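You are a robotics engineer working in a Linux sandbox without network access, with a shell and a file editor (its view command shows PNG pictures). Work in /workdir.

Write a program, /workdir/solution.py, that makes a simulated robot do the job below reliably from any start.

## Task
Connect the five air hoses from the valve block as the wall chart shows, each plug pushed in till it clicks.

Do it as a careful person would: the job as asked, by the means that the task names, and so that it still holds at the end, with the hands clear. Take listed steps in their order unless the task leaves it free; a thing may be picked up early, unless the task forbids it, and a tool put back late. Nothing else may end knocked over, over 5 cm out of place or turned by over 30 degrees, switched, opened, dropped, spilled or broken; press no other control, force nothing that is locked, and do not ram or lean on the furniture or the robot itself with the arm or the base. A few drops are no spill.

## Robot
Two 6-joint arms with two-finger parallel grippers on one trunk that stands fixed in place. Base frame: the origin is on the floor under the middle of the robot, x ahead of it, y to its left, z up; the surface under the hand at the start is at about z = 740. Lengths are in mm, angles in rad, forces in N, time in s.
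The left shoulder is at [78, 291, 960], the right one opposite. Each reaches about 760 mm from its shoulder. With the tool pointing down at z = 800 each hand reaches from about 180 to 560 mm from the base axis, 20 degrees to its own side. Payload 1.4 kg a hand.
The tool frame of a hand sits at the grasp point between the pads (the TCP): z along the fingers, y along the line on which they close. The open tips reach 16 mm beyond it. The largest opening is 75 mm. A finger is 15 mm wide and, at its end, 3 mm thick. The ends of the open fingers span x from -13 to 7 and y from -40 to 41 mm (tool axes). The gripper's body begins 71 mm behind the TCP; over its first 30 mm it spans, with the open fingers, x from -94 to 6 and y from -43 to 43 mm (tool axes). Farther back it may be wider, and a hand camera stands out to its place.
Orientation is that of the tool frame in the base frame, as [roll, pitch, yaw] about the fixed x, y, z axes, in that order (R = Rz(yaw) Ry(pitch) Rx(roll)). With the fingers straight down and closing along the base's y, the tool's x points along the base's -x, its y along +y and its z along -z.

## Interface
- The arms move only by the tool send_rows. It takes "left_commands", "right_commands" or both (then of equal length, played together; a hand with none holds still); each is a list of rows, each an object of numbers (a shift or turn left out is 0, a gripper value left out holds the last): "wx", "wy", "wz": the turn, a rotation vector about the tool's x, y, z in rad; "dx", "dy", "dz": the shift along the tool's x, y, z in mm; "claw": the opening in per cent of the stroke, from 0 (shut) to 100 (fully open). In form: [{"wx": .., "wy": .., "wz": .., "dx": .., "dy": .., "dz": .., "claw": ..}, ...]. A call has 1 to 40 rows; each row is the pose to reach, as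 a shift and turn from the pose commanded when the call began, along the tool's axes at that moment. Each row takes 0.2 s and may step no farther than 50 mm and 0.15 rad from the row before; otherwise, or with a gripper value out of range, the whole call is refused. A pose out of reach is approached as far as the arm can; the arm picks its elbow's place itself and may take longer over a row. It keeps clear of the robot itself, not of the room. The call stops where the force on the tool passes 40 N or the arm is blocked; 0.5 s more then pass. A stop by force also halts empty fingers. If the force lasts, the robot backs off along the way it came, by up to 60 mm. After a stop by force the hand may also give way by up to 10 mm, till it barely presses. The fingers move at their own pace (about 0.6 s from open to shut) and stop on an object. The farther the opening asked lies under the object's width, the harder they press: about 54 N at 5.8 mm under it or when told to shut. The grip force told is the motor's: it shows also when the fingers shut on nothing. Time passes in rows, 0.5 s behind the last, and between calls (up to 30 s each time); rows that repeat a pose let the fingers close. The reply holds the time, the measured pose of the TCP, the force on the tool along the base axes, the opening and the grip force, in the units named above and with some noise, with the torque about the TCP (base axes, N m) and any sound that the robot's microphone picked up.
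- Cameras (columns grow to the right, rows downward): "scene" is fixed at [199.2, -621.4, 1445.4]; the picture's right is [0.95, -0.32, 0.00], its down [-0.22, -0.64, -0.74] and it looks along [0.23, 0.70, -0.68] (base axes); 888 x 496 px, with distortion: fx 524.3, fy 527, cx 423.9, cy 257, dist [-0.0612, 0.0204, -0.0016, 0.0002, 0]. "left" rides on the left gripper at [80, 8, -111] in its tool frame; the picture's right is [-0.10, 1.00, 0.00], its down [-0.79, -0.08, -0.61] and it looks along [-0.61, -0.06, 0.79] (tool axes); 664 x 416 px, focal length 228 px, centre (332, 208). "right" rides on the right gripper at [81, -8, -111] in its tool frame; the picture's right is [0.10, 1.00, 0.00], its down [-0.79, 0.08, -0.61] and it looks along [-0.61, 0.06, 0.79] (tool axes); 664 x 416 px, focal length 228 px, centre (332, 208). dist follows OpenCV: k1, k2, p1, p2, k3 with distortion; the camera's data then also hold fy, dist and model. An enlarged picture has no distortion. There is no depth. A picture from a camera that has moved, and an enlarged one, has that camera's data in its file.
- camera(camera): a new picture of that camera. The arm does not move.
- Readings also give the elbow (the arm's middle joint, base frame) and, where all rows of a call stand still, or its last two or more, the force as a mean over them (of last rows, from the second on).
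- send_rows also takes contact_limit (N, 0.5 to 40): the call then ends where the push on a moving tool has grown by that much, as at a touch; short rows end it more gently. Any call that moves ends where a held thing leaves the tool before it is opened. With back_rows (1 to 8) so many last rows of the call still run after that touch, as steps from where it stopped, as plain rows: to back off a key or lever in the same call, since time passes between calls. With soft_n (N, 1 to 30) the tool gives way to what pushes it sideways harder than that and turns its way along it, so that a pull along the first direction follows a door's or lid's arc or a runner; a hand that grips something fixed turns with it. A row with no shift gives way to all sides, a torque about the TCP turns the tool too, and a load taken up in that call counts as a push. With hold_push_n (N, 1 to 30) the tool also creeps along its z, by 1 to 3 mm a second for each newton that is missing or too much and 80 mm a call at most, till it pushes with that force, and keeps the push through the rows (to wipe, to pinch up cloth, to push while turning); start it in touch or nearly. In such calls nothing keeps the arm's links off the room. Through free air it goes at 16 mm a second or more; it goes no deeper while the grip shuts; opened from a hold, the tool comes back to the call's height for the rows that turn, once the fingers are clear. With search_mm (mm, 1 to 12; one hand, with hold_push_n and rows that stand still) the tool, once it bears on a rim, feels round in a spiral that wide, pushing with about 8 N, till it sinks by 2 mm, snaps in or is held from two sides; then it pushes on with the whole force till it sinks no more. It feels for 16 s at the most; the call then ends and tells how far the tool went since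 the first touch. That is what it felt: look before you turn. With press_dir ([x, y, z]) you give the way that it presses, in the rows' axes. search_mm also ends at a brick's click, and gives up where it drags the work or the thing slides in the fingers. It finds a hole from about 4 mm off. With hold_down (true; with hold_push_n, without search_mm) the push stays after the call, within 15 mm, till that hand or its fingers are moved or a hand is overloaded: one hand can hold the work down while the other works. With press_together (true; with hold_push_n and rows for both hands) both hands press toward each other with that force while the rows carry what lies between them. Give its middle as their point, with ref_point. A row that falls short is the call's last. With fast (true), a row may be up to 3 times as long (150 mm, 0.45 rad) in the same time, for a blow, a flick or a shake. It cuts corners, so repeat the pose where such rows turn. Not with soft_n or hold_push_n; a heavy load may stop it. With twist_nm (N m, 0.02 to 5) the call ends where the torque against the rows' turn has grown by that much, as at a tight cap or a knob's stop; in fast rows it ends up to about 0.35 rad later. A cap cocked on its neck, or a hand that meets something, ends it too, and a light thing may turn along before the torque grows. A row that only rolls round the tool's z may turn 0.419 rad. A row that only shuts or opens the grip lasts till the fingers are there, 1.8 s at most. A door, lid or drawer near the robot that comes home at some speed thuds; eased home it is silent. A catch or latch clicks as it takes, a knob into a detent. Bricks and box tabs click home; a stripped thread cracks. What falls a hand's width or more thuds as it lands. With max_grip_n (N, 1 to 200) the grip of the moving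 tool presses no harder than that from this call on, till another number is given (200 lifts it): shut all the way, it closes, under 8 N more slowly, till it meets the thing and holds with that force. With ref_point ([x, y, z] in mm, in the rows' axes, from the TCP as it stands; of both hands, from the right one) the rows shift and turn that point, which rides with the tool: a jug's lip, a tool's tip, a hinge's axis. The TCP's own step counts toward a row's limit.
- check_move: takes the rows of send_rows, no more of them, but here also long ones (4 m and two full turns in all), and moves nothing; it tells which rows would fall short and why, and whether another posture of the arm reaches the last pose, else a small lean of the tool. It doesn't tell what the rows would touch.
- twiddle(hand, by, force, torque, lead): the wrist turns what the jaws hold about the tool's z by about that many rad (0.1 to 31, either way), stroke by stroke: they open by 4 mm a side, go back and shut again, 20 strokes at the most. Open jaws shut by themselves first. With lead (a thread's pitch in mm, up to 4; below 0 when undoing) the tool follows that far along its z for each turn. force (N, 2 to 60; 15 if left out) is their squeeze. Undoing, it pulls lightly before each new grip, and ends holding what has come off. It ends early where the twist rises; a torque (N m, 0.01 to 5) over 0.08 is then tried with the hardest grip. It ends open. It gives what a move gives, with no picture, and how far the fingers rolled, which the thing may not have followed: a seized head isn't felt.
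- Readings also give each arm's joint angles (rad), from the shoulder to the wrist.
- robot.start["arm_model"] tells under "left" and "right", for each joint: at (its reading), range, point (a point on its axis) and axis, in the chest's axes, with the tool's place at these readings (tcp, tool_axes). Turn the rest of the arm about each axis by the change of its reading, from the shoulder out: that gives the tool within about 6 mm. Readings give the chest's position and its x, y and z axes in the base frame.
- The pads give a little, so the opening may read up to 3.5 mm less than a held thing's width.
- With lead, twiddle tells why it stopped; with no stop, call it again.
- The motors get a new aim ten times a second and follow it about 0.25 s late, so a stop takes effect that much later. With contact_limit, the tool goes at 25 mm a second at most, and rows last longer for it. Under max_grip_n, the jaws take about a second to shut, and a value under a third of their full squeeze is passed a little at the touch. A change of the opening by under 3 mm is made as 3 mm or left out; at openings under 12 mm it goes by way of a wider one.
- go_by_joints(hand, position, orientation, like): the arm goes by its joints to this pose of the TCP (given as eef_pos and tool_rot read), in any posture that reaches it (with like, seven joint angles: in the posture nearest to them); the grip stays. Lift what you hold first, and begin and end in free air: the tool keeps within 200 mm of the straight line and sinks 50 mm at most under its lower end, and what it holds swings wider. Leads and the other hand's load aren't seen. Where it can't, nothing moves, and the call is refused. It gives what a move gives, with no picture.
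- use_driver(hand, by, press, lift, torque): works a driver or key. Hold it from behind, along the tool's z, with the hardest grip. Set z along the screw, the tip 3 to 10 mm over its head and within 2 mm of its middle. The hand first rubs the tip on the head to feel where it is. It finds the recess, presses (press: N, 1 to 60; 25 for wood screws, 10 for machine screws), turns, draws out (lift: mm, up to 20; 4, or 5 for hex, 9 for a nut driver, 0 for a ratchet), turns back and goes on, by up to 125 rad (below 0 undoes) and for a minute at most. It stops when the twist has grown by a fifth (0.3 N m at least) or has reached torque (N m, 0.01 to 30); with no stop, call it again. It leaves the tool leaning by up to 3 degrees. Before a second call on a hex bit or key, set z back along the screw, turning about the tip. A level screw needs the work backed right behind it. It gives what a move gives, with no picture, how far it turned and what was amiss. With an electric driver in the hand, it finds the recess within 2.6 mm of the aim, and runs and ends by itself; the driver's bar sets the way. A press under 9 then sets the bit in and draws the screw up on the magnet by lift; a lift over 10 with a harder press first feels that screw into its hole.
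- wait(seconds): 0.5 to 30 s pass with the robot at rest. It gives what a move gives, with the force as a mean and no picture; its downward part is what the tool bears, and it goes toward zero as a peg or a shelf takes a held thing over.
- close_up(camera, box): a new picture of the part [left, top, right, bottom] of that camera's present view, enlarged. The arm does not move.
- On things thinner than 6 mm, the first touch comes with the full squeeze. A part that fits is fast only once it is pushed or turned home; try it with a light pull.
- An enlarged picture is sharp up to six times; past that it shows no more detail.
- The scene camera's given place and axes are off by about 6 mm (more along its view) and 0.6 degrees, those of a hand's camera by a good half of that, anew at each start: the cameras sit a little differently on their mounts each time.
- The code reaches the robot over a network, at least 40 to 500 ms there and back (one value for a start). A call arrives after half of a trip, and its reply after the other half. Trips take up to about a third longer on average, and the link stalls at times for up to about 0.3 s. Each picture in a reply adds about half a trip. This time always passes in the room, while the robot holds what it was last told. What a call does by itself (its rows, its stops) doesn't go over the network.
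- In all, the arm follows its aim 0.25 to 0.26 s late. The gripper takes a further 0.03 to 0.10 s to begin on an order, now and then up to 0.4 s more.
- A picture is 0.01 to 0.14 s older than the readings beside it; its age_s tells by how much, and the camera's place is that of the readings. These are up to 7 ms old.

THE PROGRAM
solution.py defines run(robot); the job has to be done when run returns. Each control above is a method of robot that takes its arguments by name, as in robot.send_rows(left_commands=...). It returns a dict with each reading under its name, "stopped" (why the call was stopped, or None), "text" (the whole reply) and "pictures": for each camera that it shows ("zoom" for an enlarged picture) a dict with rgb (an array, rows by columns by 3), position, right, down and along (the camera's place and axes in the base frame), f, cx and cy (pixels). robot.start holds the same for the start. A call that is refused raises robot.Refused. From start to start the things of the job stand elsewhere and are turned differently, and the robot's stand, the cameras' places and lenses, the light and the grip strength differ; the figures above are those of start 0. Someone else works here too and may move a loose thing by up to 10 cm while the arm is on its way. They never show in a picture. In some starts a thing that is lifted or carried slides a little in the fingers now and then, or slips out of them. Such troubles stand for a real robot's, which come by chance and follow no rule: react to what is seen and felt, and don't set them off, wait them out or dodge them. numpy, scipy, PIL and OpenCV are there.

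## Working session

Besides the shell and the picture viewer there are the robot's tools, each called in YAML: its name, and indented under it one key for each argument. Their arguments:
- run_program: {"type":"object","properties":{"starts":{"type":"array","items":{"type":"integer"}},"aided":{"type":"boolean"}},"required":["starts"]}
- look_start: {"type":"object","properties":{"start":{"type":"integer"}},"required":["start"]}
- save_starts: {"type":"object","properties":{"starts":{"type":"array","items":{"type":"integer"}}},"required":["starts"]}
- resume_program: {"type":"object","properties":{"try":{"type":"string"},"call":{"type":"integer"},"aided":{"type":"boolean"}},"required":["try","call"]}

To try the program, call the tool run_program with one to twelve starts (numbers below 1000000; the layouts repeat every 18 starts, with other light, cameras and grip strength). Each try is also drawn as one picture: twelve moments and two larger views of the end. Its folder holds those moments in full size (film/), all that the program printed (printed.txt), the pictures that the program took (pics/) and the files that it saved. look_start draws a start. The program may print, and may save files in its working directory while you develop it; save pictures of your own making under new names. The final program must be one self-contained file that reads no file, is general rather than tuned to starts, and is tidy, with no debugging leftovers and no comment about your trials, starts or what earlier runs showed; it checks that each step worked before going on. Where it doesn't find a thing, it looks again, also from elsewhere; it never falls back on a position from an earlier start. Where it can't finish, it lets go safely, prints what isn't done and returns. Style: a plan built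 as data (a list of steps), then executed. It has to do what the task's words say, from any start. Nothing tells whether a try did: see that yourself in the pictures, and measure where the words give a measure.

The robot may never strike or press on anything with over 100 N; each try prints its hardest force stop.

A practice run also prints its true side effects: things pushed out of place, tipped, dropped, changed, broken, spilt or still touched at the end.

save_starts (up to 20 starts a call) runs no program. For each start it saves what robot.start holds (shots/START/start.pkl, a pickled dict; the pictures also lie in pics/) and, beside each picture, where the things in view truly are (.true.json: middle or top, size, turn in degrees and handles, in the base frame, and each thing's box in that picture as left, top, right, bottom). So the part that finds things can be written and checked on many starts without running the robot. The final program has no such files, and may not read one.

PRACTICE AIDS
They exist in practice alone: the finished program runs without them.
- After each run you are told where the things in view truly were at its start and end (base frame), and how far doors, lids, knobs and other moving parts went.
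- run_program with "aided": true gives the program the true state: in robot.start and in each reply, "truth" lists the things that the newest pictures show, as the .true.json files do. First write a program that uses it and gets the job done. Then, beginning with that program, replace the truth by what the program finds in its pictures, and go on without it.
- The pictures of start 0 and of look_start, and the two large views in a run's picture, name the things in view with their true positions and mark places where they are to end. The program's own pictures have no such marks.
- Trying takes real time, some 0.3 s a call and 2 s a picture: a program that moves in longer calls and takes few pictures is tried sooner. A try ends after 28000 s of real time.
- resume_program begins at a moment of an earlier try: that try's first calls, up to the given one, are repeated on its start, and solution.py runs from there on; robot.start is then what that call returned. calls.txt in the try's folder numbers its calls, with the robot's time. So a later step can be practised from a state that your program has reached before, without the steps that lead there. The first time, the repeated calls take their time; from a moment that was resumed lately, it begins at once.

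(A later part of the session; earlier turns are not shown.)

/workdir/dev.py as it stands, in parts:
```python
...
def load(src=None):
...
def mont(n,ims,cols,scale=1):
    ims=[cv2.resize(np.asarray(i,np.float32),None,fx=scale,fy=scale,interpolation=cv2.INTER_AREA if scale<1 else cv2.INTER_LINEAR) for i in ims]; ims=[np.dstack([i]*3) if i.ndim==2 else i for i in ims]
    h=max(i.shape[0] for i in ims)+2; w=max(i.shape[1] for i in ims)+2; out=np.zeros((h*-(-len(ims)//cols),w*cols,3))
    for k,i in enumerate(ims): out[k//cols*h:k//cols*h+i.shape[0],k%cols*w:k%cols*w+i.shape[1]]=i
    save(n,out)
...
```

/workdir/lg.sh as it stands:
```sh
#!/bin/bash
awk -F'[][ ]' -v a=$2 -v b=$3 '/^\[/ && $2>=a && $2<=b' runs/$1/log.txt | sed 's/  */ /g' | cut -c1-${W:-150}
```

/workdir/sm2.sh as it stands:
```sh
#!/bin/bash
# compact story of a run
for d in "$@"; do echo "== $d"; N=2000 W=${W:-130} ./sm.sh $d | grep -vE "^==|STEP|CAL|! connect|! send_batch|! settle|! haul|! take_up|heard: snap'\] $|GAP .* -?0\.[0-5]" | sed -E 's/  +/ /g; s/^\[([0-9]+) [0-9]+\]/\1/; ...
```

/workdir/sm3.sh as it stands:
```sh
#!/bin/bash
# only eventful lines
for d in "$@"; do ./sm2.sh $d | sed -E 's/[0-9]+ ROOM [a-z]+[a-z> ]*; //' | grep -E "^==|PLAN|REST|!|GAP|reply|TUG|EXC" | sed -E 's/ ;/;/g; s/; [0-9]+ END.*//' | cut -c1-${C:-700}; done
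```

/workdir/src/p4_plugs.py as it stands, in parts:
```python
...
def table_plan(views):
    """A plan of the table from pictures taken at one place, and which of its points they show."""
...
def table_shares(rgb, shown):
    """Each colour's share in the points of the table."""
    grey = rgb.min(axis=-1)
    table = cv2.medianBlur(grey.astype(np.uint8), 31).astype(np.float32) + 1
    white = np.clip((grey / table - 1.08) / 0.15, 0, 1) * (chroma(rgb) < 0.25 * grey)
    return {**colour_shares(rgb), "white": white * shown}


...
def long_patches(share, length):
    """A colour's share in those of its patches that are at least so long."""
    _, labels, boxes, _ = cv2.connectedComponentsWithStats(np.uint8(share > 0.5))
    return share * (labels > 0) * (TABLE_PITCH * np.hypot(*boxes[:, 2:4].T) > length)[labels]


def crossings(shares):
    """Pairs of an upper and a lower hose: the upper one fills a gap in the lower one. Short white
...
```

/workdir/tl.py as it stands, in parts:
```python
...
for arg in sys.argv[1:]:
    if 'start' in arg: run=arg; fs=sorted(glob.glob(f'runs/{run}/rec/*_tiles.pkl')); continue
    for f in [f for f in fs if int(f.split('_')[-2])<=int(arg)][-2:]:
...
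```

```bash
cd /workdir && ./sm3.sh runs/034_start25 runs/034_start46 runs/034_start44 runs/034_start40 runs/034_start24 runs/034_start45 | cut -c1-600 | head -60; ./lg.sh 034_start25 520 540
```

```text
== runs/034_start25
95 PLAN b3 b0 w6 w8 y2 y7 r1 r5 g4 g9 r>g
248 TAKE L white [-79 -179] -88; 259 ! close_on something holds the L hand back; 266 TAKE L white [-79 -179] -87; 309 DONE white 8
416 TAKE L red [-257 248] 95 (-30, -13, 15, True); 428 REST [-170 271 17] -90; 441 TAKE L red [-170 276] 90; 475 DONE red 1
525 TAKE L green [-262 119] 93 (-30, -13, 15, True); 533 reply send_rows ['stopped in row 1 (L hand): the held thing left the tool; the commanded pose is now the measured; 533 ! close_on the L arm stopped in row 1 (left hand): the held thing left the tool; the commanded pose is now; 541 TAKE L green [-266 122] 99 (-15, -20, 15, True); 553 REST [-170 156 17] -90; 566 TAKE R green [-170 155] 92; 596 DONE green 4
600 TAKE R green [-225 -272] -84 (15, 7, 0, True); 611 REST [-107 -265 17] 120; 624 TAKE R green [-109 -255] -48; 657 DONE green 9
== runs/034_start46
104 PLAN w8 b3 b0 w6 y2 y7 r5 r1 g4 g9 b>w w>b
165 TAKE R blue [-89 -146] -76; 191 ! enter the blue plug does not go into its socket; 192 REST [-135 -172 17] -60; 210 GAP blue 3 inf; 216 TAKE R blue [-134 -179] -61; 245 DONE blue 3
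390 TAKE R yellow [-139 -88] -80 (30, 0, 10); 401 REST [-138 5 17] -30; 413 TAKE R yellow [-140 -47] -44; 443 ! see_held the yellow plug lies askew in the fingers; 443 ! aim_error the yellow plug lies askew in the fingers; 443 ! enter the yellow plug lies askew in the fingers; 444 REST [-135 -172 17] -60; 464 GAP yellow 7 inf; 468 TAKE R yellow [-105 -184] -50 (-30, 0, 0, True); 482 REST [-138 -56 17] 150; 493 TAKE R yellow [-130 -68] -18 (30, 0, -10); 523 DONE yellow 7
702 GAP white 6 0.75; 702 RESEAT white 6; 722 GAP white 8 0.90; 722 RESEAT white 8; 734 reply send_rows ['stopped in row 10 (R hand): the arm was blocked; the commanded pose is now the measured one']
== runs/034_start44
105 PLAN w8 b3 b0 w6 y7 y2 r5 r1 g4 g9 b>w w>b w>r w>y
173 TAKE L blue [-85 -150] -91; 198 ! enter something holds the L hand back; 199 REST [-150 -131 17] -90; 218 GAP blue 3 inf; 223 TAKE L blue [-155 -140] -78; 259 DONE blue 3
316 TAKE L white [-132 81] 159 (15, 0, 0, True); 334 REST [-170 25 17] -90; 348 TAKE R white [-176 14] 55; 379 DONE white 6
620 TAKE R green [-276 -264] -95 (30, -7, 20); 651 reply send_rows ['heard: snap', 'stopped in row 10 (R hand): the arm was blocked; the commanded pose is now the m; 654 DONE green 9
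679 GAP white 8 0.92; 679 RESEAT white 8; 688 reply send_rows ['stopped in row 8 (R hand): the force on the tool passed its limit at 40 N (the readings are fro
== runs/034_start40
105 PLAN b3 b0 w6 w8 r1 r5 y2 y7 g4 g9 b>r b>w r>y
159 TAKE L white [-39 306] 82 (15, -7, 0) aside; 173 REST [-210 335 17] 90; 186 TAKE L blue [-144 229] 80 (30, 0, -10); 228 DONE blue 0
245 TAKE R white [-213 346] 100; 246 reply send_rows ['R hand out of reach, approached as far as the arm can: row 22 (row 22: the arm would meet the o; 248 reply send_rows ['R hand out of reach, approached as far as the arm can: row 1 (row 1: the arm would meet the oth; 248 ! put_down the R arm fell short; 254 TAKE R white [-213 346] 100; 255 reply send_rows ['R hand out of reach, approached as far as the arm can: row 22 (row 22: the arm would meet the o; 257 reply send_rows ['R hand out of reach, approached as far as the arm can: row 1 (row 1: the arm would meet the oth; 257 ! put_down the R 
402 TAKE R white [-127 169] 100 (15, 0, 0) aside; 415 REST [-210 95 17] 90; 431 TAKE L red [-101 298] 75 (30, -7, 0); 463 DONE red 1
== runs/034_start24
102 PLAN y7 y2 b3 b0 w6 w8 r5 r1 g4 g9
120 TAKE L blue [-68 -119] -92 (15, 0, 0) aside; 147 REST [-190 -135 17] -90; 164 TAKE R yellow [-68 -308] -92; 196 DONE yellow 7
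201 TAKE L yellow [-20 115] 81 (30, -20, -30); 226 ! close_on the fingers have missed the yellow plug; 232 TAKE L yellow [-19 130] 74 (-30, 13, -30, True); 245 ! close_on the fingers have missed the yellow plug; 251 TAKE L yellow [-18 134] 60 (-15, 20, 0, True); 265 REST [-92 76 17] -120; 277 TAKE L yellow [-94 79] 46 (30, 0, 10); 308 DONE yellow 2
327 TAKE L blue [-196 -146] -96; 340 ! close_on something holds the L hand back; 347 TAKE L blue [-197 -146] -97; 383 DONE blue 3
487 TAKE R white [-152 -212] -102 (15, 0, 0, True); 498 REST [-147 -225 17] 120; 512 TAKE R white [-148 -220] -81 (30, 0, 10); 547 DONE white 8
682 TAKE R green [-259 -81] -78 (15, 0, 0, True); 693 REST [-167 -225 17] 120; 707 TAKE R green [-173 -221] -52; 737 DONE green 9
== runs/034_start45
100 PLAN b3 b0 w6 w8 y2 y7 g4 g9 r5 r1 b>w g>r w>g w>r w>y
120 TAKE R blue [-44 -330] -86 (15, 0, 0); 131 REST [-92 -216 17] -60; 143 TAKE L blue [-98 -230] -79 (30, 0, 10); 173 DONE blue 3
177 TAKE L white [-66 265] 93 (15, 0, 0) aside; 189 REST [-250 115 17] 90; 204 TAKE L blue [-88 100] 89; 241 DONE blue 0
258 TAKE L white [-125 176] -113 (30, 7, 10); 269 ! close_on the fingers have missed the white plug; 276 TAKE L white [-117 168] -111 (30, 0, 20); 311 DONE white 6
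573 TAKE L red [-72 -0] -140 (30, 0, -30, True); 577 ! close_on the red plug has to be taken another way; 583 TAKE L red [-71 -0] -141 (30, 7, -30, True); 597 REST [-235 -8 17] 60; 614 TAKE L red [-77 -14] -164 (-30, 7, 15); 627 REST [-215 12 17] -120; 640 TAKE L red [-217 23] -126; 653 REST [-225 -52 17] -120; 664 TAKE L red [-238 -63] -115 (0, 0, 0, True); 676 REST [-230 -141 16] 60; 687 TAKE L red [-237 -138] -77 (30, 0, -10); 703 REST [-215 -112 17] -60; 715 TAKE L red [-218 -126] -58 (30, 0, -10); 729 REST [-195 -92 17] -60; 739 TAKE L red [-199 -107] -63 (30, -7, 0); 752 REST [-215 -152 
[520 715] table 170
[521 715] table 171
[521 715] ROOM made green b>w r>b r>w r>y w>b y>b y>w
[521 715] STEP green 4 attempt 0
[522 715] table 172
[523 715] table 173
[524 715] fit 174 green [-218.3 -304.48 7.11] [ 0.09 -0.99 -0.05] q 0.54 off [ 0.7 -1.48 0.46]
[525 715] fit 175 green [-261.55 119.39 6.8 ] [-0.06 1. -0.05] q 0.51 off [0.95 3.89 0.15]
[525 715] TAKE left green [-262. 119.] yaw 93 (-30, -13, 15, True) 
[526 729] l 13 [-228.83 114.39 105.26] lead [ 1. 13. -12. 9. 7. -2.] w 24.1 F [-1.9, 3.1, 1.4]
[527 729] fit 176 green [-258.29 127.04 11.04] [-0.07 1. -0.02] q 0.50 off [3.26 7.76 4.39]
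[527 729] fit 177 green [-256.83 127.53 16.28] [-0.06 1. -0.04] q 0.53 off [ 4.71 -1.44 -2.72]
[527 729] fit 178 green [-257. 127.19 15.62] [-0.09 0.99 -0.13] q 0.51 off [ 4.53 -11.19 -15.38]
[527 729] fit 179 green [-257. 127.57 15.59] [-0.06 1. -0.01] q 0.50 off [ 4.53 -20.24 -27.41]
[528 734] l 3 [-244.56 121.9 59.58] lead [-3. 8. -4. 3. -2. -1.] w 24.1 F [-0.6, 0.9, 1.3]
[529 734] fit 180 green [-257.64 126.88 14.3 ] [-0.07 1. -0.03] q 0.51 off [-0.81 -0.66 -1.99]
[530 736] l 2 [-248.71 121.62 42.81] lead [-2. 13. -8. 4. -3. 4.] w 24.1 F [0.0, 0.3, 1.4]
[530 736] settle [0.02 0.83 0.65] [-0.13 0.04 -0.23]
[531 738] l 8 [-251.84 119.94 24.55] lead [ 0. 7. -2. -3. -3. 2.] w 24.1 F [0.0, 1.3, 0.5]
[531 738] settle [ 0.07 0.26 -0. ] [0.36 0.22 0.23]
[532 738] fit 181 green [-258.04 126.21 11.48] [-0.06 1. -0. ] q 0.45 off [-0.4 -0.66 -2.81]
[533 741] reply send_rows ['stopped in row 1 (left hand): the held thing left the tool; the commanded pose is now the measured one'] STOPPED
[533 741] ! send_batch Setback the left arm stopped in row 1 (left hand): the held thing left the tool; the commanded pose is now the measured one 
[533 741] ! close_on Setback the left arm stopped in row 1 (left hand): the held thing left the tool; the commanded pose is now the measured one 
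[533 741] ! take_up Setback the left arm stopped in row 1 (left hand): the held thing left the tool; the commanded pose is now the measured one 
[533 741] ! connect Setback the left arm stopped in row 1 (left hand): the held thing left the tool; the commanded pose is now the measured one 
[534 742] l 1 [-253.97 122.38 32.56] lead [-1. -1. 1. -1. -0. -3.] w 24.0 F [1.3, -0.8, 0.0]
[535 743] l 4 [-243.8 122.84 60.65] lead [ -5. -4. -13. 19. 4. -5.] w 24.0 F [-0.9, -0.5, -1.4]
[536 748] l 18 [-191.71 388.97 255.14] lead [ -4. 9. -21. 13. -5. 6.] w 24.0 F [-1.8, -1.1, -0.4]
[537 748] jump left [ 3. 5. -5. 4. 2. 4.]
[537 748] STEP green 4 attempt 1
[538 748] table 182
[539 748] table 183
[540 748] fit 184 green [-217.28 -303.87 6.65] [ 0.09 -0.99 -0.08] q 0.55 off [ 0.22 -0.87 0. ]
```

```bash
cd /workdir && ./lg.sh 034_start46 172 192 | grep -v " fit " | head -60; echo; ./lg.sh 034_start46 420 444 | grep -v " fit " | head -60
```

```text
[172 238] r 1 [ -85.68 -125.11 17.71] lead [ -0. 9. 12. -12. 1. -6.] w 21.2 F [1.2, 0.4, 3.6]
[172 238] settle [1.12 0.7 1.51] [ 0.07 -0.32 -0.05]
[174 241] r 1 [ -87.14 -125.88 17.72] lead [ -0. 8. 13. -19. 0. 2.] w 12.2 F [0.5, 1.1, 2.9]
[175 243] r 6 [ -88.29 -127.18 51.56] lead [ 2. -14. -1. 4. 1. 3.] w 12.2 F [-1.3, -0.8, -1.8]
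[176 243] held heel s 9.8 depth 8.0 y 0.1 tilt 28.5 skew 0.0 w 12.2
[177 245] r 3 [ -89.24 -128.47 97.81] lead [ 2. -16. -0. 2. 0. 1.] w 12.2 F [-5.0, -2.6, -1.1]
[178 246] r 2 [-110.33 -98.48 102.28] lead [ 6. -7. -4. 1. -7. -0.] w 12.2 F [-3.6, -2.8, -1.5]
[179 248] r 2 [-131.65 -67.56 104.07] lead [ 7. -9. 2. -7. -15. -2.] w 12.2 F [7.6, 5.3, -1.6]
[180 249] r 2 [-150.63 -41.23 104.29] lead [ 16. -10. 1. -13. -33. -5.] w 12.2 F [-1.7, -4.8, -2.3]
[181 250] r 2 [-165.02 -24.36 105.2 ] lead [ 35. -9. -2. -31. -85. 2.] w 12.2 F [6.5, -2.9, -1.8]
[182 251] r 2 [-175.41 -17.7 102.06] lead [ 65. -14. -14. -61. -163. 19.] w 12.2 F [1.1, -14.8, -2.1]
[183 252] r 2 [-170.06 -26.22 103.23] lead [ 7. -2. 4. -10. -42. 8.] w 12.2 F [3.9, 1.8, 0.4]
[183 252] ! haul Setback something holds the right hand back 
[184 254] r 4 [-111.37 -6.17 102.32] lead [ 7. -1. -4. -25. -25. -1.] w 12.2 F [6.9, 4.6, -0.4]
[185 255] r 4 [-56.11 8.13 92.65] lead [ 17. -5. -16. -64. -53. 9.] w 12.2 F [-5.0, -6.1, -0.5]
[186 257] r 4 [-49.53 12.82 47.45] lead [ 17. -2. 5. -55. -53. 8.] w 12.2 F [-0.1, -2.3, 1.0]
[187 257] held heel s 9.9 depth 7.9 y 0.0 tilt 28.4 skew -0.2 w 12.2
[187 257] hole None tip [-12.58 -23.61 -3.9 ]
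[187 257] miss None []
[188 261] r 10 [-40.91 13.39 41.37] lead [ 5. -2. -17. -95. -28. 7.] w 12.2 F [-14.3, -10.6, 0.8]
[189 261] held heel s 9.9 depth 7.9 y 0.0 tilt 28.2 skew 0.1 w 12.2
[189 261] hole None tip [ -4.23 -22.49 -10.88]
[189 261] miss None []
[190 265] r 10 [-40.15 19.17 47. ] lead [ 17. 0. -33. -119. -61. 14.] w 12.2 F [5.5, 1.5, 0.4]
[191 265] held heel s 9.9 depth 7.9 y 0.1 tilt 28.0 skew -0.0 w 12.2
[191 265] hole None tip [ -3.64 -18.13 -5.61]
[191 265] miss None []
[191 265] ! enter Setback the blue plug does not go into its socket 
[192 270] r 13 [-61.56 10.24 43.94] lead [ 12. -7. 2. -7. -15. 9.] w 12.2 F [5.6, 2.2, -0.4]
[192 270] ! connect Setback the blue plug does not go into its socket 
[192 270] REST [-135. -172. 17.] yaw -60

[420 634] r 1 [-144.95 -38.28 18.13] lead [ 1. 14. 7. -8. -4. 3.] w 21.2 F [1.1, 1.1, 1.5]
[420 634] settle [0.03 0.57 1.88] [-0.35 -0.05 0.06]
[422 637] r 1 [-142.56 -38.44 17.9 ] lead [ 4. 13. 7. 0. -6. 1.] w 12.2 F [-0.1, 0.3, 2.9]
[423 639] r 6 [-143.88 -41.07 52.31] lead [ 2. -7. -12. 11. -1. 2.] w 12.2 F [0.6, 0.2, -1.3]
[424 639] held heel s 9.3 depth 6.9 y 0.1 tilt 29.0 skew 0.1 w 12.2
[425 642] r 3 [-135.38 -40.95 96.65] lead [ 7. -19. -3. 43. -15. 0.] w 12.2 F [1.2, -0.8, -3.4]
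[426 643] r 2 [-137.77 -58.83 101.14] lead [ 11. -21. 11. 55. -26. -8.] w 12.2 F [1.8, -0.3, -2.5]
[427 644] r 2 [-138.96 -73.57 103.37] lead [ 10. -20. 13. 95. -32. -13.] w 12.2 F [8.5, 3.6, -3.1]
[428 645] r 2 [-142.86 -88.72 105.2 ] lead [ 7. -26. 24. 116. -31. -17.] w 12.2 F [2.4, -0.7, -3.0]
[429 646] r 2 [-161.4 -108.97 109.05] lead [ -0. -14. 20. 84. -17. -17.] w 12.2 F [8.1, 3.3, -2.3]
[430 648] r 2 [-170.07 -128.9 111.48] lead [ 2. -10. 19. 91. -8. -11.] w 12.2 F [8.4, 5.1, -2.1]
[431 649] r 1 [-171.33 -135.16 112.4 ] lead [ -4. -13. 23. 108. -6. -14.] w 12.2 F [8.8, 4.7, -2.8]
[432 650] r 5 [-114.94 -141.49 108.51] lead [ -4. -0. 3. -16. 1. -9.] w 12.2 F [-4.0, -1.5, -0.6]
[433 652] r 4 [ -55.12 -147.95 104.41] lead [ -4. 1. 0. -12. 4. -9.] w 12.2 F [-6.8, -2.1, -0.7]
[434 654] r 4 [ -51.41 -147.42 54.6 ] lead [ -3. 2. 8. -10. 3. -7.] w 12.2 F [0.5, 0.7, 1.6]
[435 654] held heel s 9.2 depth 7.1 y 0.0 tilt 29.0 skew -1.0 w 12.2
[435 654] hole [ 0. -0.99 0.34] tip [-13.56 2.02 2.77]
[435 654] miss [ 0. 3.31 -3.23] []
[436 658] r 10 [ -39.68 -149.55 49.63] lead [ -6. 1. -13. -50. 9. -4.] w 12.2 F [-7.3, -1.6, 1.6]
[437 658] held heel s 9.2 depth 7.0 y 0.2 tilt 29.0 skew -0.4 w 12.2
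[437 658] hole [ 0. -1.1 0.64] tip [-1.94 1.12 -2.9 ]
[437 658] miss [ 0. 2.31 -4.39] []
[438 662] r 10 [ -37.78 -151.83 54.46] lead [ -5. 2. -14. -39. 8. -1.] w 12.2 F [-3.3, -1.0, -0.1]
[439 662] held heel s 9.1 depth 7.1 y 0.1 tilt 28.9 skew -0.1 w 12.2
[439 662] hole [ 0. -1.16 0.89] tip [ 0.12 -1.35 2.4 ]
[439 662] miss [ 0. -0.2 1.56] []
[440 666] r 10 [ -37.83 -151.62 54.59] lead [ -5. 2. -9. -47. 10. -2.] w 12.2 F [-4.9, -0.5, 0.2]
[441 666] held heel s 9.0 depth 7.1 y 0.2 tilt 28.6 skew 0.6 w 12.2
[441 666] hole [ 0. -1.25 0.8 ] tip [ 0.09 -1. 2.53]
[441 666] miss [-0. 0.24 1.77] []
[442 670] r 10 [ -36.82 -151.18 54.8 ] lead [ -5. 2. -3. -51. 10. -0.] w 12.2 F [0.2, 1.4, 0.9]
[443 670] ! see_held Setback the yellow plug lies askew in the fingers 
[443 670] ! aim_error Setback the yellow plug lies askew in the fingers 
[443 670] ! enter Setback the yellow plug lies askew in the fingers 
[444 673] r 8 [ -61.24 -152.59 52.03] lead [ 4. -8. 1. 4. 4. 2.] w 12.2 F [3.5, 1.8, 0.3]
[444 673] ! connect Setback the yellow plug lies askew in the fingers 
[444 673] REST [-135. -172. 17.] yaw -60
```

```bash
cd /workdir && ./lg.sh 034_start44 180 200 | grep -v " fit " | head -40; echo; ./lg.sh 034_start40 270 290 | grep -v " fit " | head -40; cat sv.py rv.py | head -40
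```

```text
[180 238] l 1 [ -82.91 -136.38 31.92] lead [-1. 4. -8. 9. -4. -6.] w 22.0 F [0.2, -0.3, -0.4]
[181 239] l 1 [ -82.13 -136.42 33.81] lead [-0. 2. -3. 4. -6. -5.] w 22.0 F [-7.2, 5.9, 0.3]
[181 239] settle [ 0.27 0.83 -0.98] [0.21 0.08 0.09]
[182 241] l 7 [ -80.89 -139.63 22.36] lead [-0. 5. 12. -7. -2. -6.] w 22.0 F [0.2, 0.4, 0.6]
[183 242] l 3 [ -82.67 -138.17 18.36] lead [-1. 8. 12. -7. 0. -7.] w 22.0 F [2.9, -1.5, 2.5]
[183 242] settle [-0.28 -0.93 1.57] [-0.19 -0.01 -0.06]
[185 244] l 1 [ -81.7 -138.09 18.23] lead [ 0. 6. 13. -6. 2. -3.] w 12.0 F [1.7, -1.8, 1.4]
[186 246] l 6 [ -83.29 -136.15 50.86] lead [ -0. -16. 6. -6. -2. -2.] w 12.0 F [-1.9, 1.5, -3.4]
[187 246] held heel s 8.8 depth 6.3 y 0.0 tilt 29.7 skew -0.1 w 12.0
[188 249] l 3 [ -85.28 -136.54 94.78] lead [ -3. -24. 7. -1. 1. 0.] w 12.0 F [-7.7, 5.7, -2.5]
[189 250] l 2 [-101.78 -113.96 101.38] lead [ -4. -17. 13. 4. 13. 8.] w 12.0 F [8.2, -8.2, -0.2]
[190 251] l 2 [-119.4 -88.27 103.85] lead [ -6. -14. 12. 6. 7. 2.] w 12.0 F [-5.7, 3.6, -1.3]
[191 252] l 2 [-135.55 -62.38 105.07] lead [ -5. -14. 13. 11. 7. 3.] w 12.0 F [7.0, -6.0, -1.1]
[192 253] l 2 [-149.72 -39.62 107.25] lead [ -4. -17. 23. 21. 14. -2.] w 12.0 F [6.0, -5.5, -1.4]
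[193 254] l 2 [-155.43 -30.96 112.65] lead [-12. -13. 26. 102. 32. -3.] w 12.0 F [6.3, -7.2, -1.9]
[194 256] l 2 [-157.89 -28. 119.36] lead [-24. -16. 38. 198. 61. -18.] w 12.0 F [7.8, -12.4, -4.4]
[195 257] l 2 [-151.13 -36.52 122.89] lead [-2. -1. 6. 39. 8. -4.] w 12.0 F [5.2, -4.1, -0.3]
[195 257] ! haul Setback something holds the left hand back 
[196 258] l 4 [-102.49 -15.88 116.81] lead [-15. 2. -3. 39. 38. -11.] w 12.0 F [-6.9, 0.5, -2.3]
[197 260] l 4 [-58.75 -2.02 107.5 ] lead [-40. -1. -0. 58. 103. -17.] w 12.0 F [-7.1, -2.6, -2.8]
[198 261] l 1 [-59.42 -10.37 109.47] lead [-6. -1. 5. 10. 26. -7.] w 12.0 F [4.6, -4.0, 0.1]
[198 261] ! haul Setback something holds the left hand back 
[198 261] ! enter Setback something holds the left hand back 
[199 263] l 6 [-83.07 -15.21 109.07] lead [ -2. -15. 22. -8. 13. -1.] w 12.0 F [1.4, -0.8, -0.5]
[199 263] ! connect Setback something holds the left hand back 
[199 263] REST [-150. -131. 17.] yaw -90
[200 264] l 3 [-92.94 -33.57 108.87] lead [ 6. 4. -5. 7. -6. -4.] w 12.0 F [-2.2, 1.4, 1.6]

[270 356] l 1 [-214.83 363.3 32.1 ] lead [-0. -5. -1. -0. -1. -2.] w 21.2 F [-1.2, -0.6, -0.4]
[271 357] l 1 [-212.89 363.23 33.18] lead [ 0. -8. 3. -4. -1. 0.] w 21.2 F [1.3, 0.8, -1.2]
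[271 357] settle [ 0.05 0.26 -0.36] [ 0.01 0.21 -0.05]
[272 359] l 8 [-211.37 363.27 17.85] lead [ 1. 5. 2. -6. -1. -0.] w 21.2 F [1.8, -0.2, 0.7]
[273 360] l 2 [-213.45 362.68 15.19] lead [ 0. 7. -4. 3. -1. -2.] w 21.2 F [-0.1, 1.0, 1.3]
[273 360] settle [-0.5 -0.28 -0.36] [-0.03 -0.19 0.03]
[275 362] l 3 [-214.35 368.49 32.05] lead [-1. -2. -4. -2. 3. 3.] w 21.2 F [1.1, -2.1, -4.0]
[276 363] l 1 [-212.17 369.25 33.76] lead [-1. -1. -5. -4. 4. 4.] w 21.2 F [-2.1, 0.6, -1.5]
[276 363] settle [-0.51 -0.19 0.01] [-0.07 0.07 -0.06]
[277 365] l 8 [-208.44 372.34 18.31] lead [ 0. 4. 7. -23. 7. 4.] w 21.2 F [-0.4, -1.0, 1.8]
[278 366] l 2 [-209.62 372.88 15.82] lead [ 2. 5. 4. -16. 7. 4.] w 21.2 F [1.5, 0.6, 0.7]
[278 366] settle [0.79 0.44 0.07] [-0.01 -0.33 0.14]
[280 368] l 2 [-214.02 370.82 30.51] lead [ 5. -2. -7. 0. -3. -5.] w 21.2 F [-3.0, -1.5, 0.1]
[281 369] l 1 [-210.56 368.73 33.81] lead [ 3. -4. -4. 0. -5. -2.] w 21.2 F [-0.2, -0.1, -1.3]
[281 369] settle [ 0.73 -0.09 -0.11] [ 0.1 -0.11 -0.28]
[282 372] l 8 [-208.11 368.88 18.26] lead [ 1. 2. 5. -10. -6. 5.] w 21.2 F [-0.3, 1.4, 1.2]
[283 373] l 2 [-210.22 368.94 16.56] lead [ 1. 6. 4. -7. -5. 4.] w 21.2 F [-0.1, -1.0, 1.6]
[283 373] settle [ 0.99 -0.03 0.64] [-0.05 -0.31 0.09]
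[285 375] l 1 [-211.59 368.27 16.26] lead [-0. 8. -2. -3. -3. 3.] w 12.4 F [1.2, 0.2, 0.7]
[286 376] l 6 [-212.85 367.95 54.43] lead [-1. -8. -2. 3. 0. -0.] w 12.4 F [0.1, -0.1, -1.4]
[287 376] ! see_held Setback the white plug lies askew in the fingers 
[287 376] ! take_up Setback the white plug lies askew in the fingers 
[287 376] ! connect Setback the white plug lies askew in the fingers 
[287 376] REST [-210. 350. 17.] yaw -90
[288 379] l 2 [-213.76 367.39 84.72] lead [ -2. -11. -7. 15. 0. -6.] w 12.4 F [0.6, -0.6, -2.8]
[289 380] l 3 [-210.08 349.88 104.75] lead [ 0. -2. 1. 1. -0. -10.] w 12.4 F [-3.3, 0.9, 0.0]
[290 381] l 2 [-209.2 349.12 70.2 ] lead [ -3. 12. 8. -16. -0. -10.] w 12.4 F [0.1, 1.5, 2.4]
from dev import *
S=load()
ims=[]
for arg in sys.argv[1:]:
    if 'start' in arg: run=arg; continue
    lo,_,hi=arg.partition('-')
    for i in range(int(lo),int(hi or lo)+1):
        f=glob.glob(f'runs/{run}/rec/{i:04d}_*')[0]; o=pickle.load(open(f,'rb'))
        if 'fit_plug' in f: im=drawplug(o[0][0],o[2],240,20 if len(o[0])>3 else 34)
        elif 'table' in f: im=np.ascontiguousarray(o.rgb[::-1,::-1]).astype(np.uint8)
        else: continue
        cv2.putText(im,str(i),(2,30),0,.5,(255,255,0)); ims.append(im)
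big=[i for i in ims if i.shape[1]>300]; sm=[i for i in ims if i.shape[1]<=300]
if big: mont('v/t.png',big,2)
if sm: mont('v/a.png',sm,min(6,len(sm)))
# raw views of the records at given calls
from dev import *
S=load(); ims=[]
for arg in sys.argv[1:]:
    if 'start' in arg: run=arg; fs=sorted(glob.glob(f'runs/{run}/rec/*.pkl')); continue
    f=[f for f in fs if int(f.split('/')[-1].split('_')[1])<=int(arg)][-1]; o=pickle.load(open(f,'rb'))
    while not hasattr(o,'rgb'): o=o[0]
    im=cv2.resize(o.rgb.astype(np.uint8),(498,312),interpolation=cv2.INTER_AREA); cv2.putText(im,run+' '+f.split('/')[-1][5:-4],(2,14),0,.5,(255,255,0)); ims.append(im)
mont('v/t.png',ims,3)
```

```bash
cd /workdir && cat tv.py; python tv.py 034_start46 104 164 214 034_start44 105 172 222
```

```text
# plan views of the table at the surveys nearest before given calls
from dev import *
S=load(); ims=[]
for arg in sys.argv[1:]:
    if 'start' in arg: run=arg; fs=sorted(glob.glob(f'runs/{run}/rec/*_table.pkl')); continue
    g=[f for f in fs if int(f.split('_')[-2])<=int(arg)][-2:]
    pts=S.grid(np.array([-130.,0,5]),-S.Y,-S.X,420,160,1.1); best=np.full(pts.shape[:2],1e9); im=np.zeros(pts.shape,np.float32)
    for f in g:
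        v=pickle.load(open(f,'rb')); d=np.linalg.norm(pts-v.eye,axis=-1)+1e4*~v.shows(pts); m=d<best; im[m]=v.sample(pts)[m]; best=np.minimum(best,d)
    im=np.clip(im,0,255).astype(np.uint8); cv2.putText(im,run+' '+arg,(2,14),0,.5,(255,255,0)); ims.append(im)
mont('v/t.png',ims,2)
```

View /workdir/v/t.png

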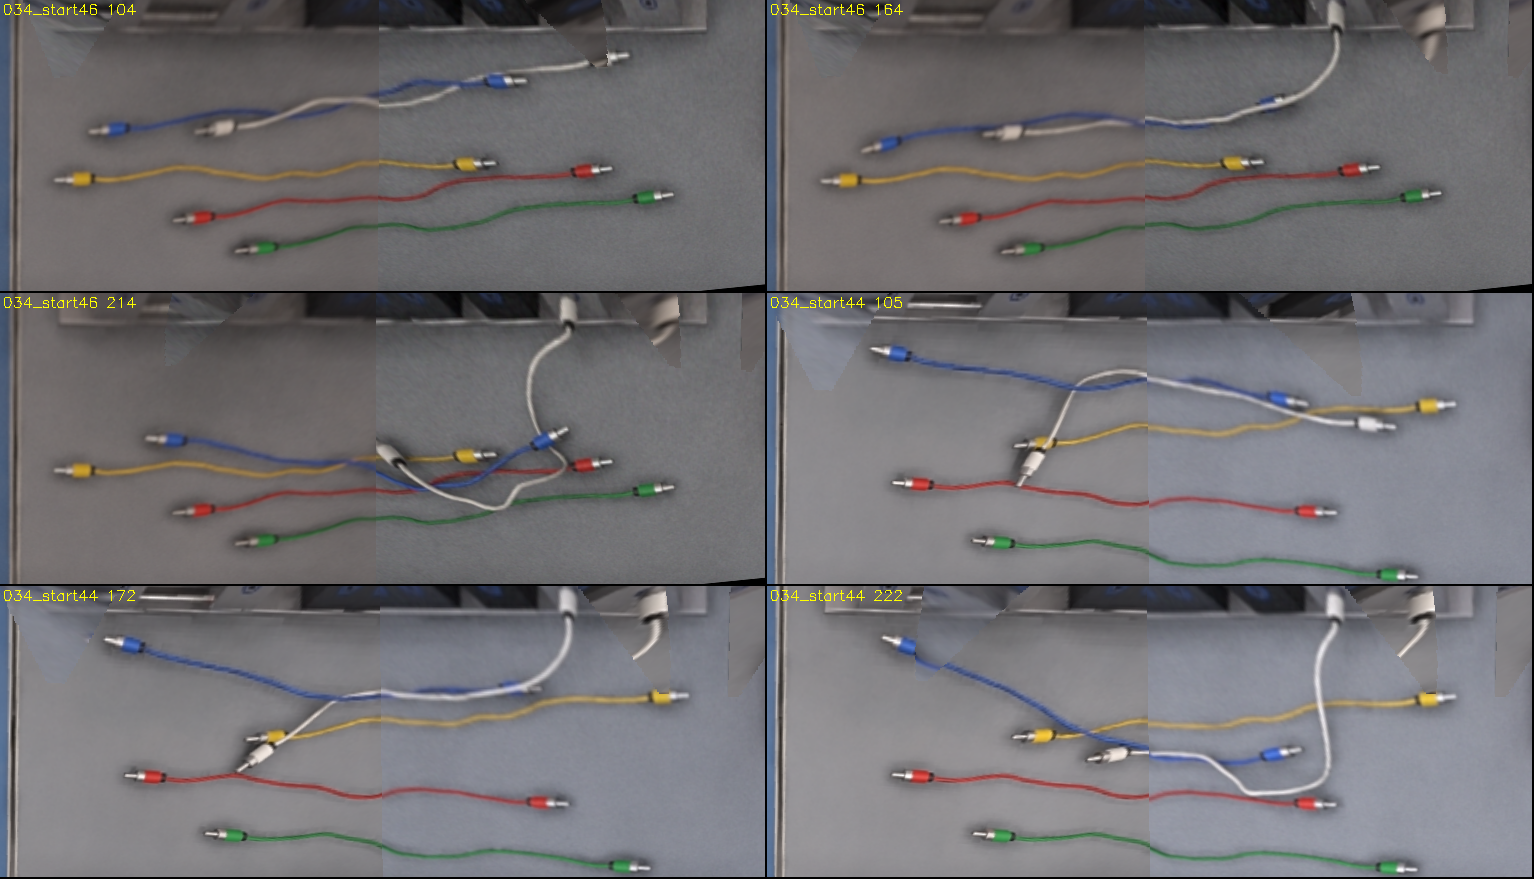

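```bash
cd /workdir && cat t26.py ed.py; grep -h "TAKE" runs/03*/log.txt runs/029*/log.txt | sed -E 's/.*TAKE (left|right) [a-z]+ \[ *(-?[0-9]+)\. +(-?[0-9]+)\.\].*/\1 \2 \3/' | awk '($1=="left" && $3<-200)||($1=="right" && $3>180)' | sort -k3 -n | uniq | tr '\n' ';'; grep -l "meet the other" runs/0*/log.txt
```

```text
from dev import *
S=load()
hoses=[S.End(c,p,v) for c,v,p in (('blue',3,0),('white',6,8),('yellow',2,7),('red',5,1),('green',4,9))]
for run,(plans,plugs) in pickle.load(open('v/x.pkl','rb')).items():
    cr=set().union(*[S.crossings(S.table_shares(*p)) for p in plans])
    P={c:[p for p in plugs if p.colour==c] for c in S.COLOURS}
    print(run[9:],[h.colour[0] for h in S.best_order(hoses,P,cr)],sorted(u[0]+'>'+l[0] for u,l in cr))
    print('    ',{c[0]:[tuple(int(x) for x in p.middle[:2]) for p in P[c]] for c in P})
import glob
def rep(a,b):
    n=0
    for p in glob.glob('/workdir/src/p*.py'):
        s=open(p).read(); n+=s.count(a)
    assert n==1,(n,a)
    for p in glob.glob('/workdir/src/p*.py'):
        s=open(p).read()
        if a in s: open(p,'w').write(s.replace(a,b))
def func(name,new):
    "replace a def/class by name (method names as Class.name)"
    import ast
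    import dev
    src=dev.source(); body=ast.parse(src).body
    for part in name.split('.'):
        node=[n for n in body if getattr(n,'name',None)==part][0]; body=node.body
    first=min([node.lineno]+[d.lineno for d in node.decorator_list])
    old=''.join(src.splitlines(True)[first-1:node.end_lineno])
    if new.strip(): rep(old,new.strip('\n')+'\n')
    else: rep(('\n' if '.' in name else '\n\n')+old,'')
left -140 -290;left -230 -261;left -217 -250;left -223 -246;left -98 -230;left -213 -219;right -246 196;right -153 211;right -190 246;right -271 270;right -188 295;right -215 334;right -213 346;runs/034_start40/log.txt
```

```bash
cd /workdir && cat > t28.py <<'E'
# white masks of the sharp surveys at plan time
from dev import *
S=load(); ims=[]
for run in sys.argv[1:]:
    fs=sorted(glob.glob(f'runs/{run}/rec/*_tiles.pkl'))[:2]
    for f in fs:
        rgb,shown=S.table_plan(pickle.load(open(f,'rb'))); sh=S.table_shares(rgb,shown)
        cr=sorted(u[0]+'>'+l[0] for u,l in S.crossings(sh))
        im=rgb.copy(); m=S.long_patches(sh['white'],36.)>0; im[m]=(255,0,255)
        im=np.ascontiguousarray(im[::-1,::-1]).astype(np.uint8); cv2.putText(im,run+' '+' '.join(cr),(2,200),0,.5,(255,255,0)); ims.append(im)
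mont('v/t.png',ims,2,1.2)
E
python t28.py 034_start50 034_start45 034_start25 034_start44; grep -h PLAN runs/034*/log.txt | cut -c1-100
```

```text
[97 113] PLAN w6 w8 b3 b0 r1 r5 y2 y7 g4 g9 r>y
[102 142] PLAN b3 b0 w6 w8 y2 y7 r5 r1 g4 g9 r>g
[102 123] PLAN y7 y2 b3 b0 w6 w8 r5 r1 g4 g9
[95 106] PLAN b3 b0 w6 w8 y2 y7 r1 r5 g4 g9 r>g
[104 116] PLAN b3 b0 r1 r5 w6 w8 y7 y2 g4 g9
[102 99] PLAN w6 w8 b3 b0 y7 y2 r5 r1 g4 g9 b>g b>r b>w b>y
[105 110] PLAN b3 b0 w6 w8 r1 r5 y2 y7 g4 g9 b>r b>w r>y
[105 114] PLAN w8 b3 b0 w6 y7 y2 r5 r1 g4 g9 b>w w>b w>r w>y
[100 97] PLAN b3 b0 w6 w8 y2 y7 g4 g9 r5 r1 b>w g>r w>g w>r w>y
[104 120] PLAN w8 b3 b0 w6 y2 y7 r5 r1 g4 g9 b>w w>b
[109 127] PLAN y2 y7 w8 b3 b0 g9 r1 w6 r5 g4 b>w b>y g>w r>w w>b w>g w>r w>y
[105 112] PLAN r5 r1 b3 b0 w6 w8 y7 y2 g4 g9 b>r b>w
```

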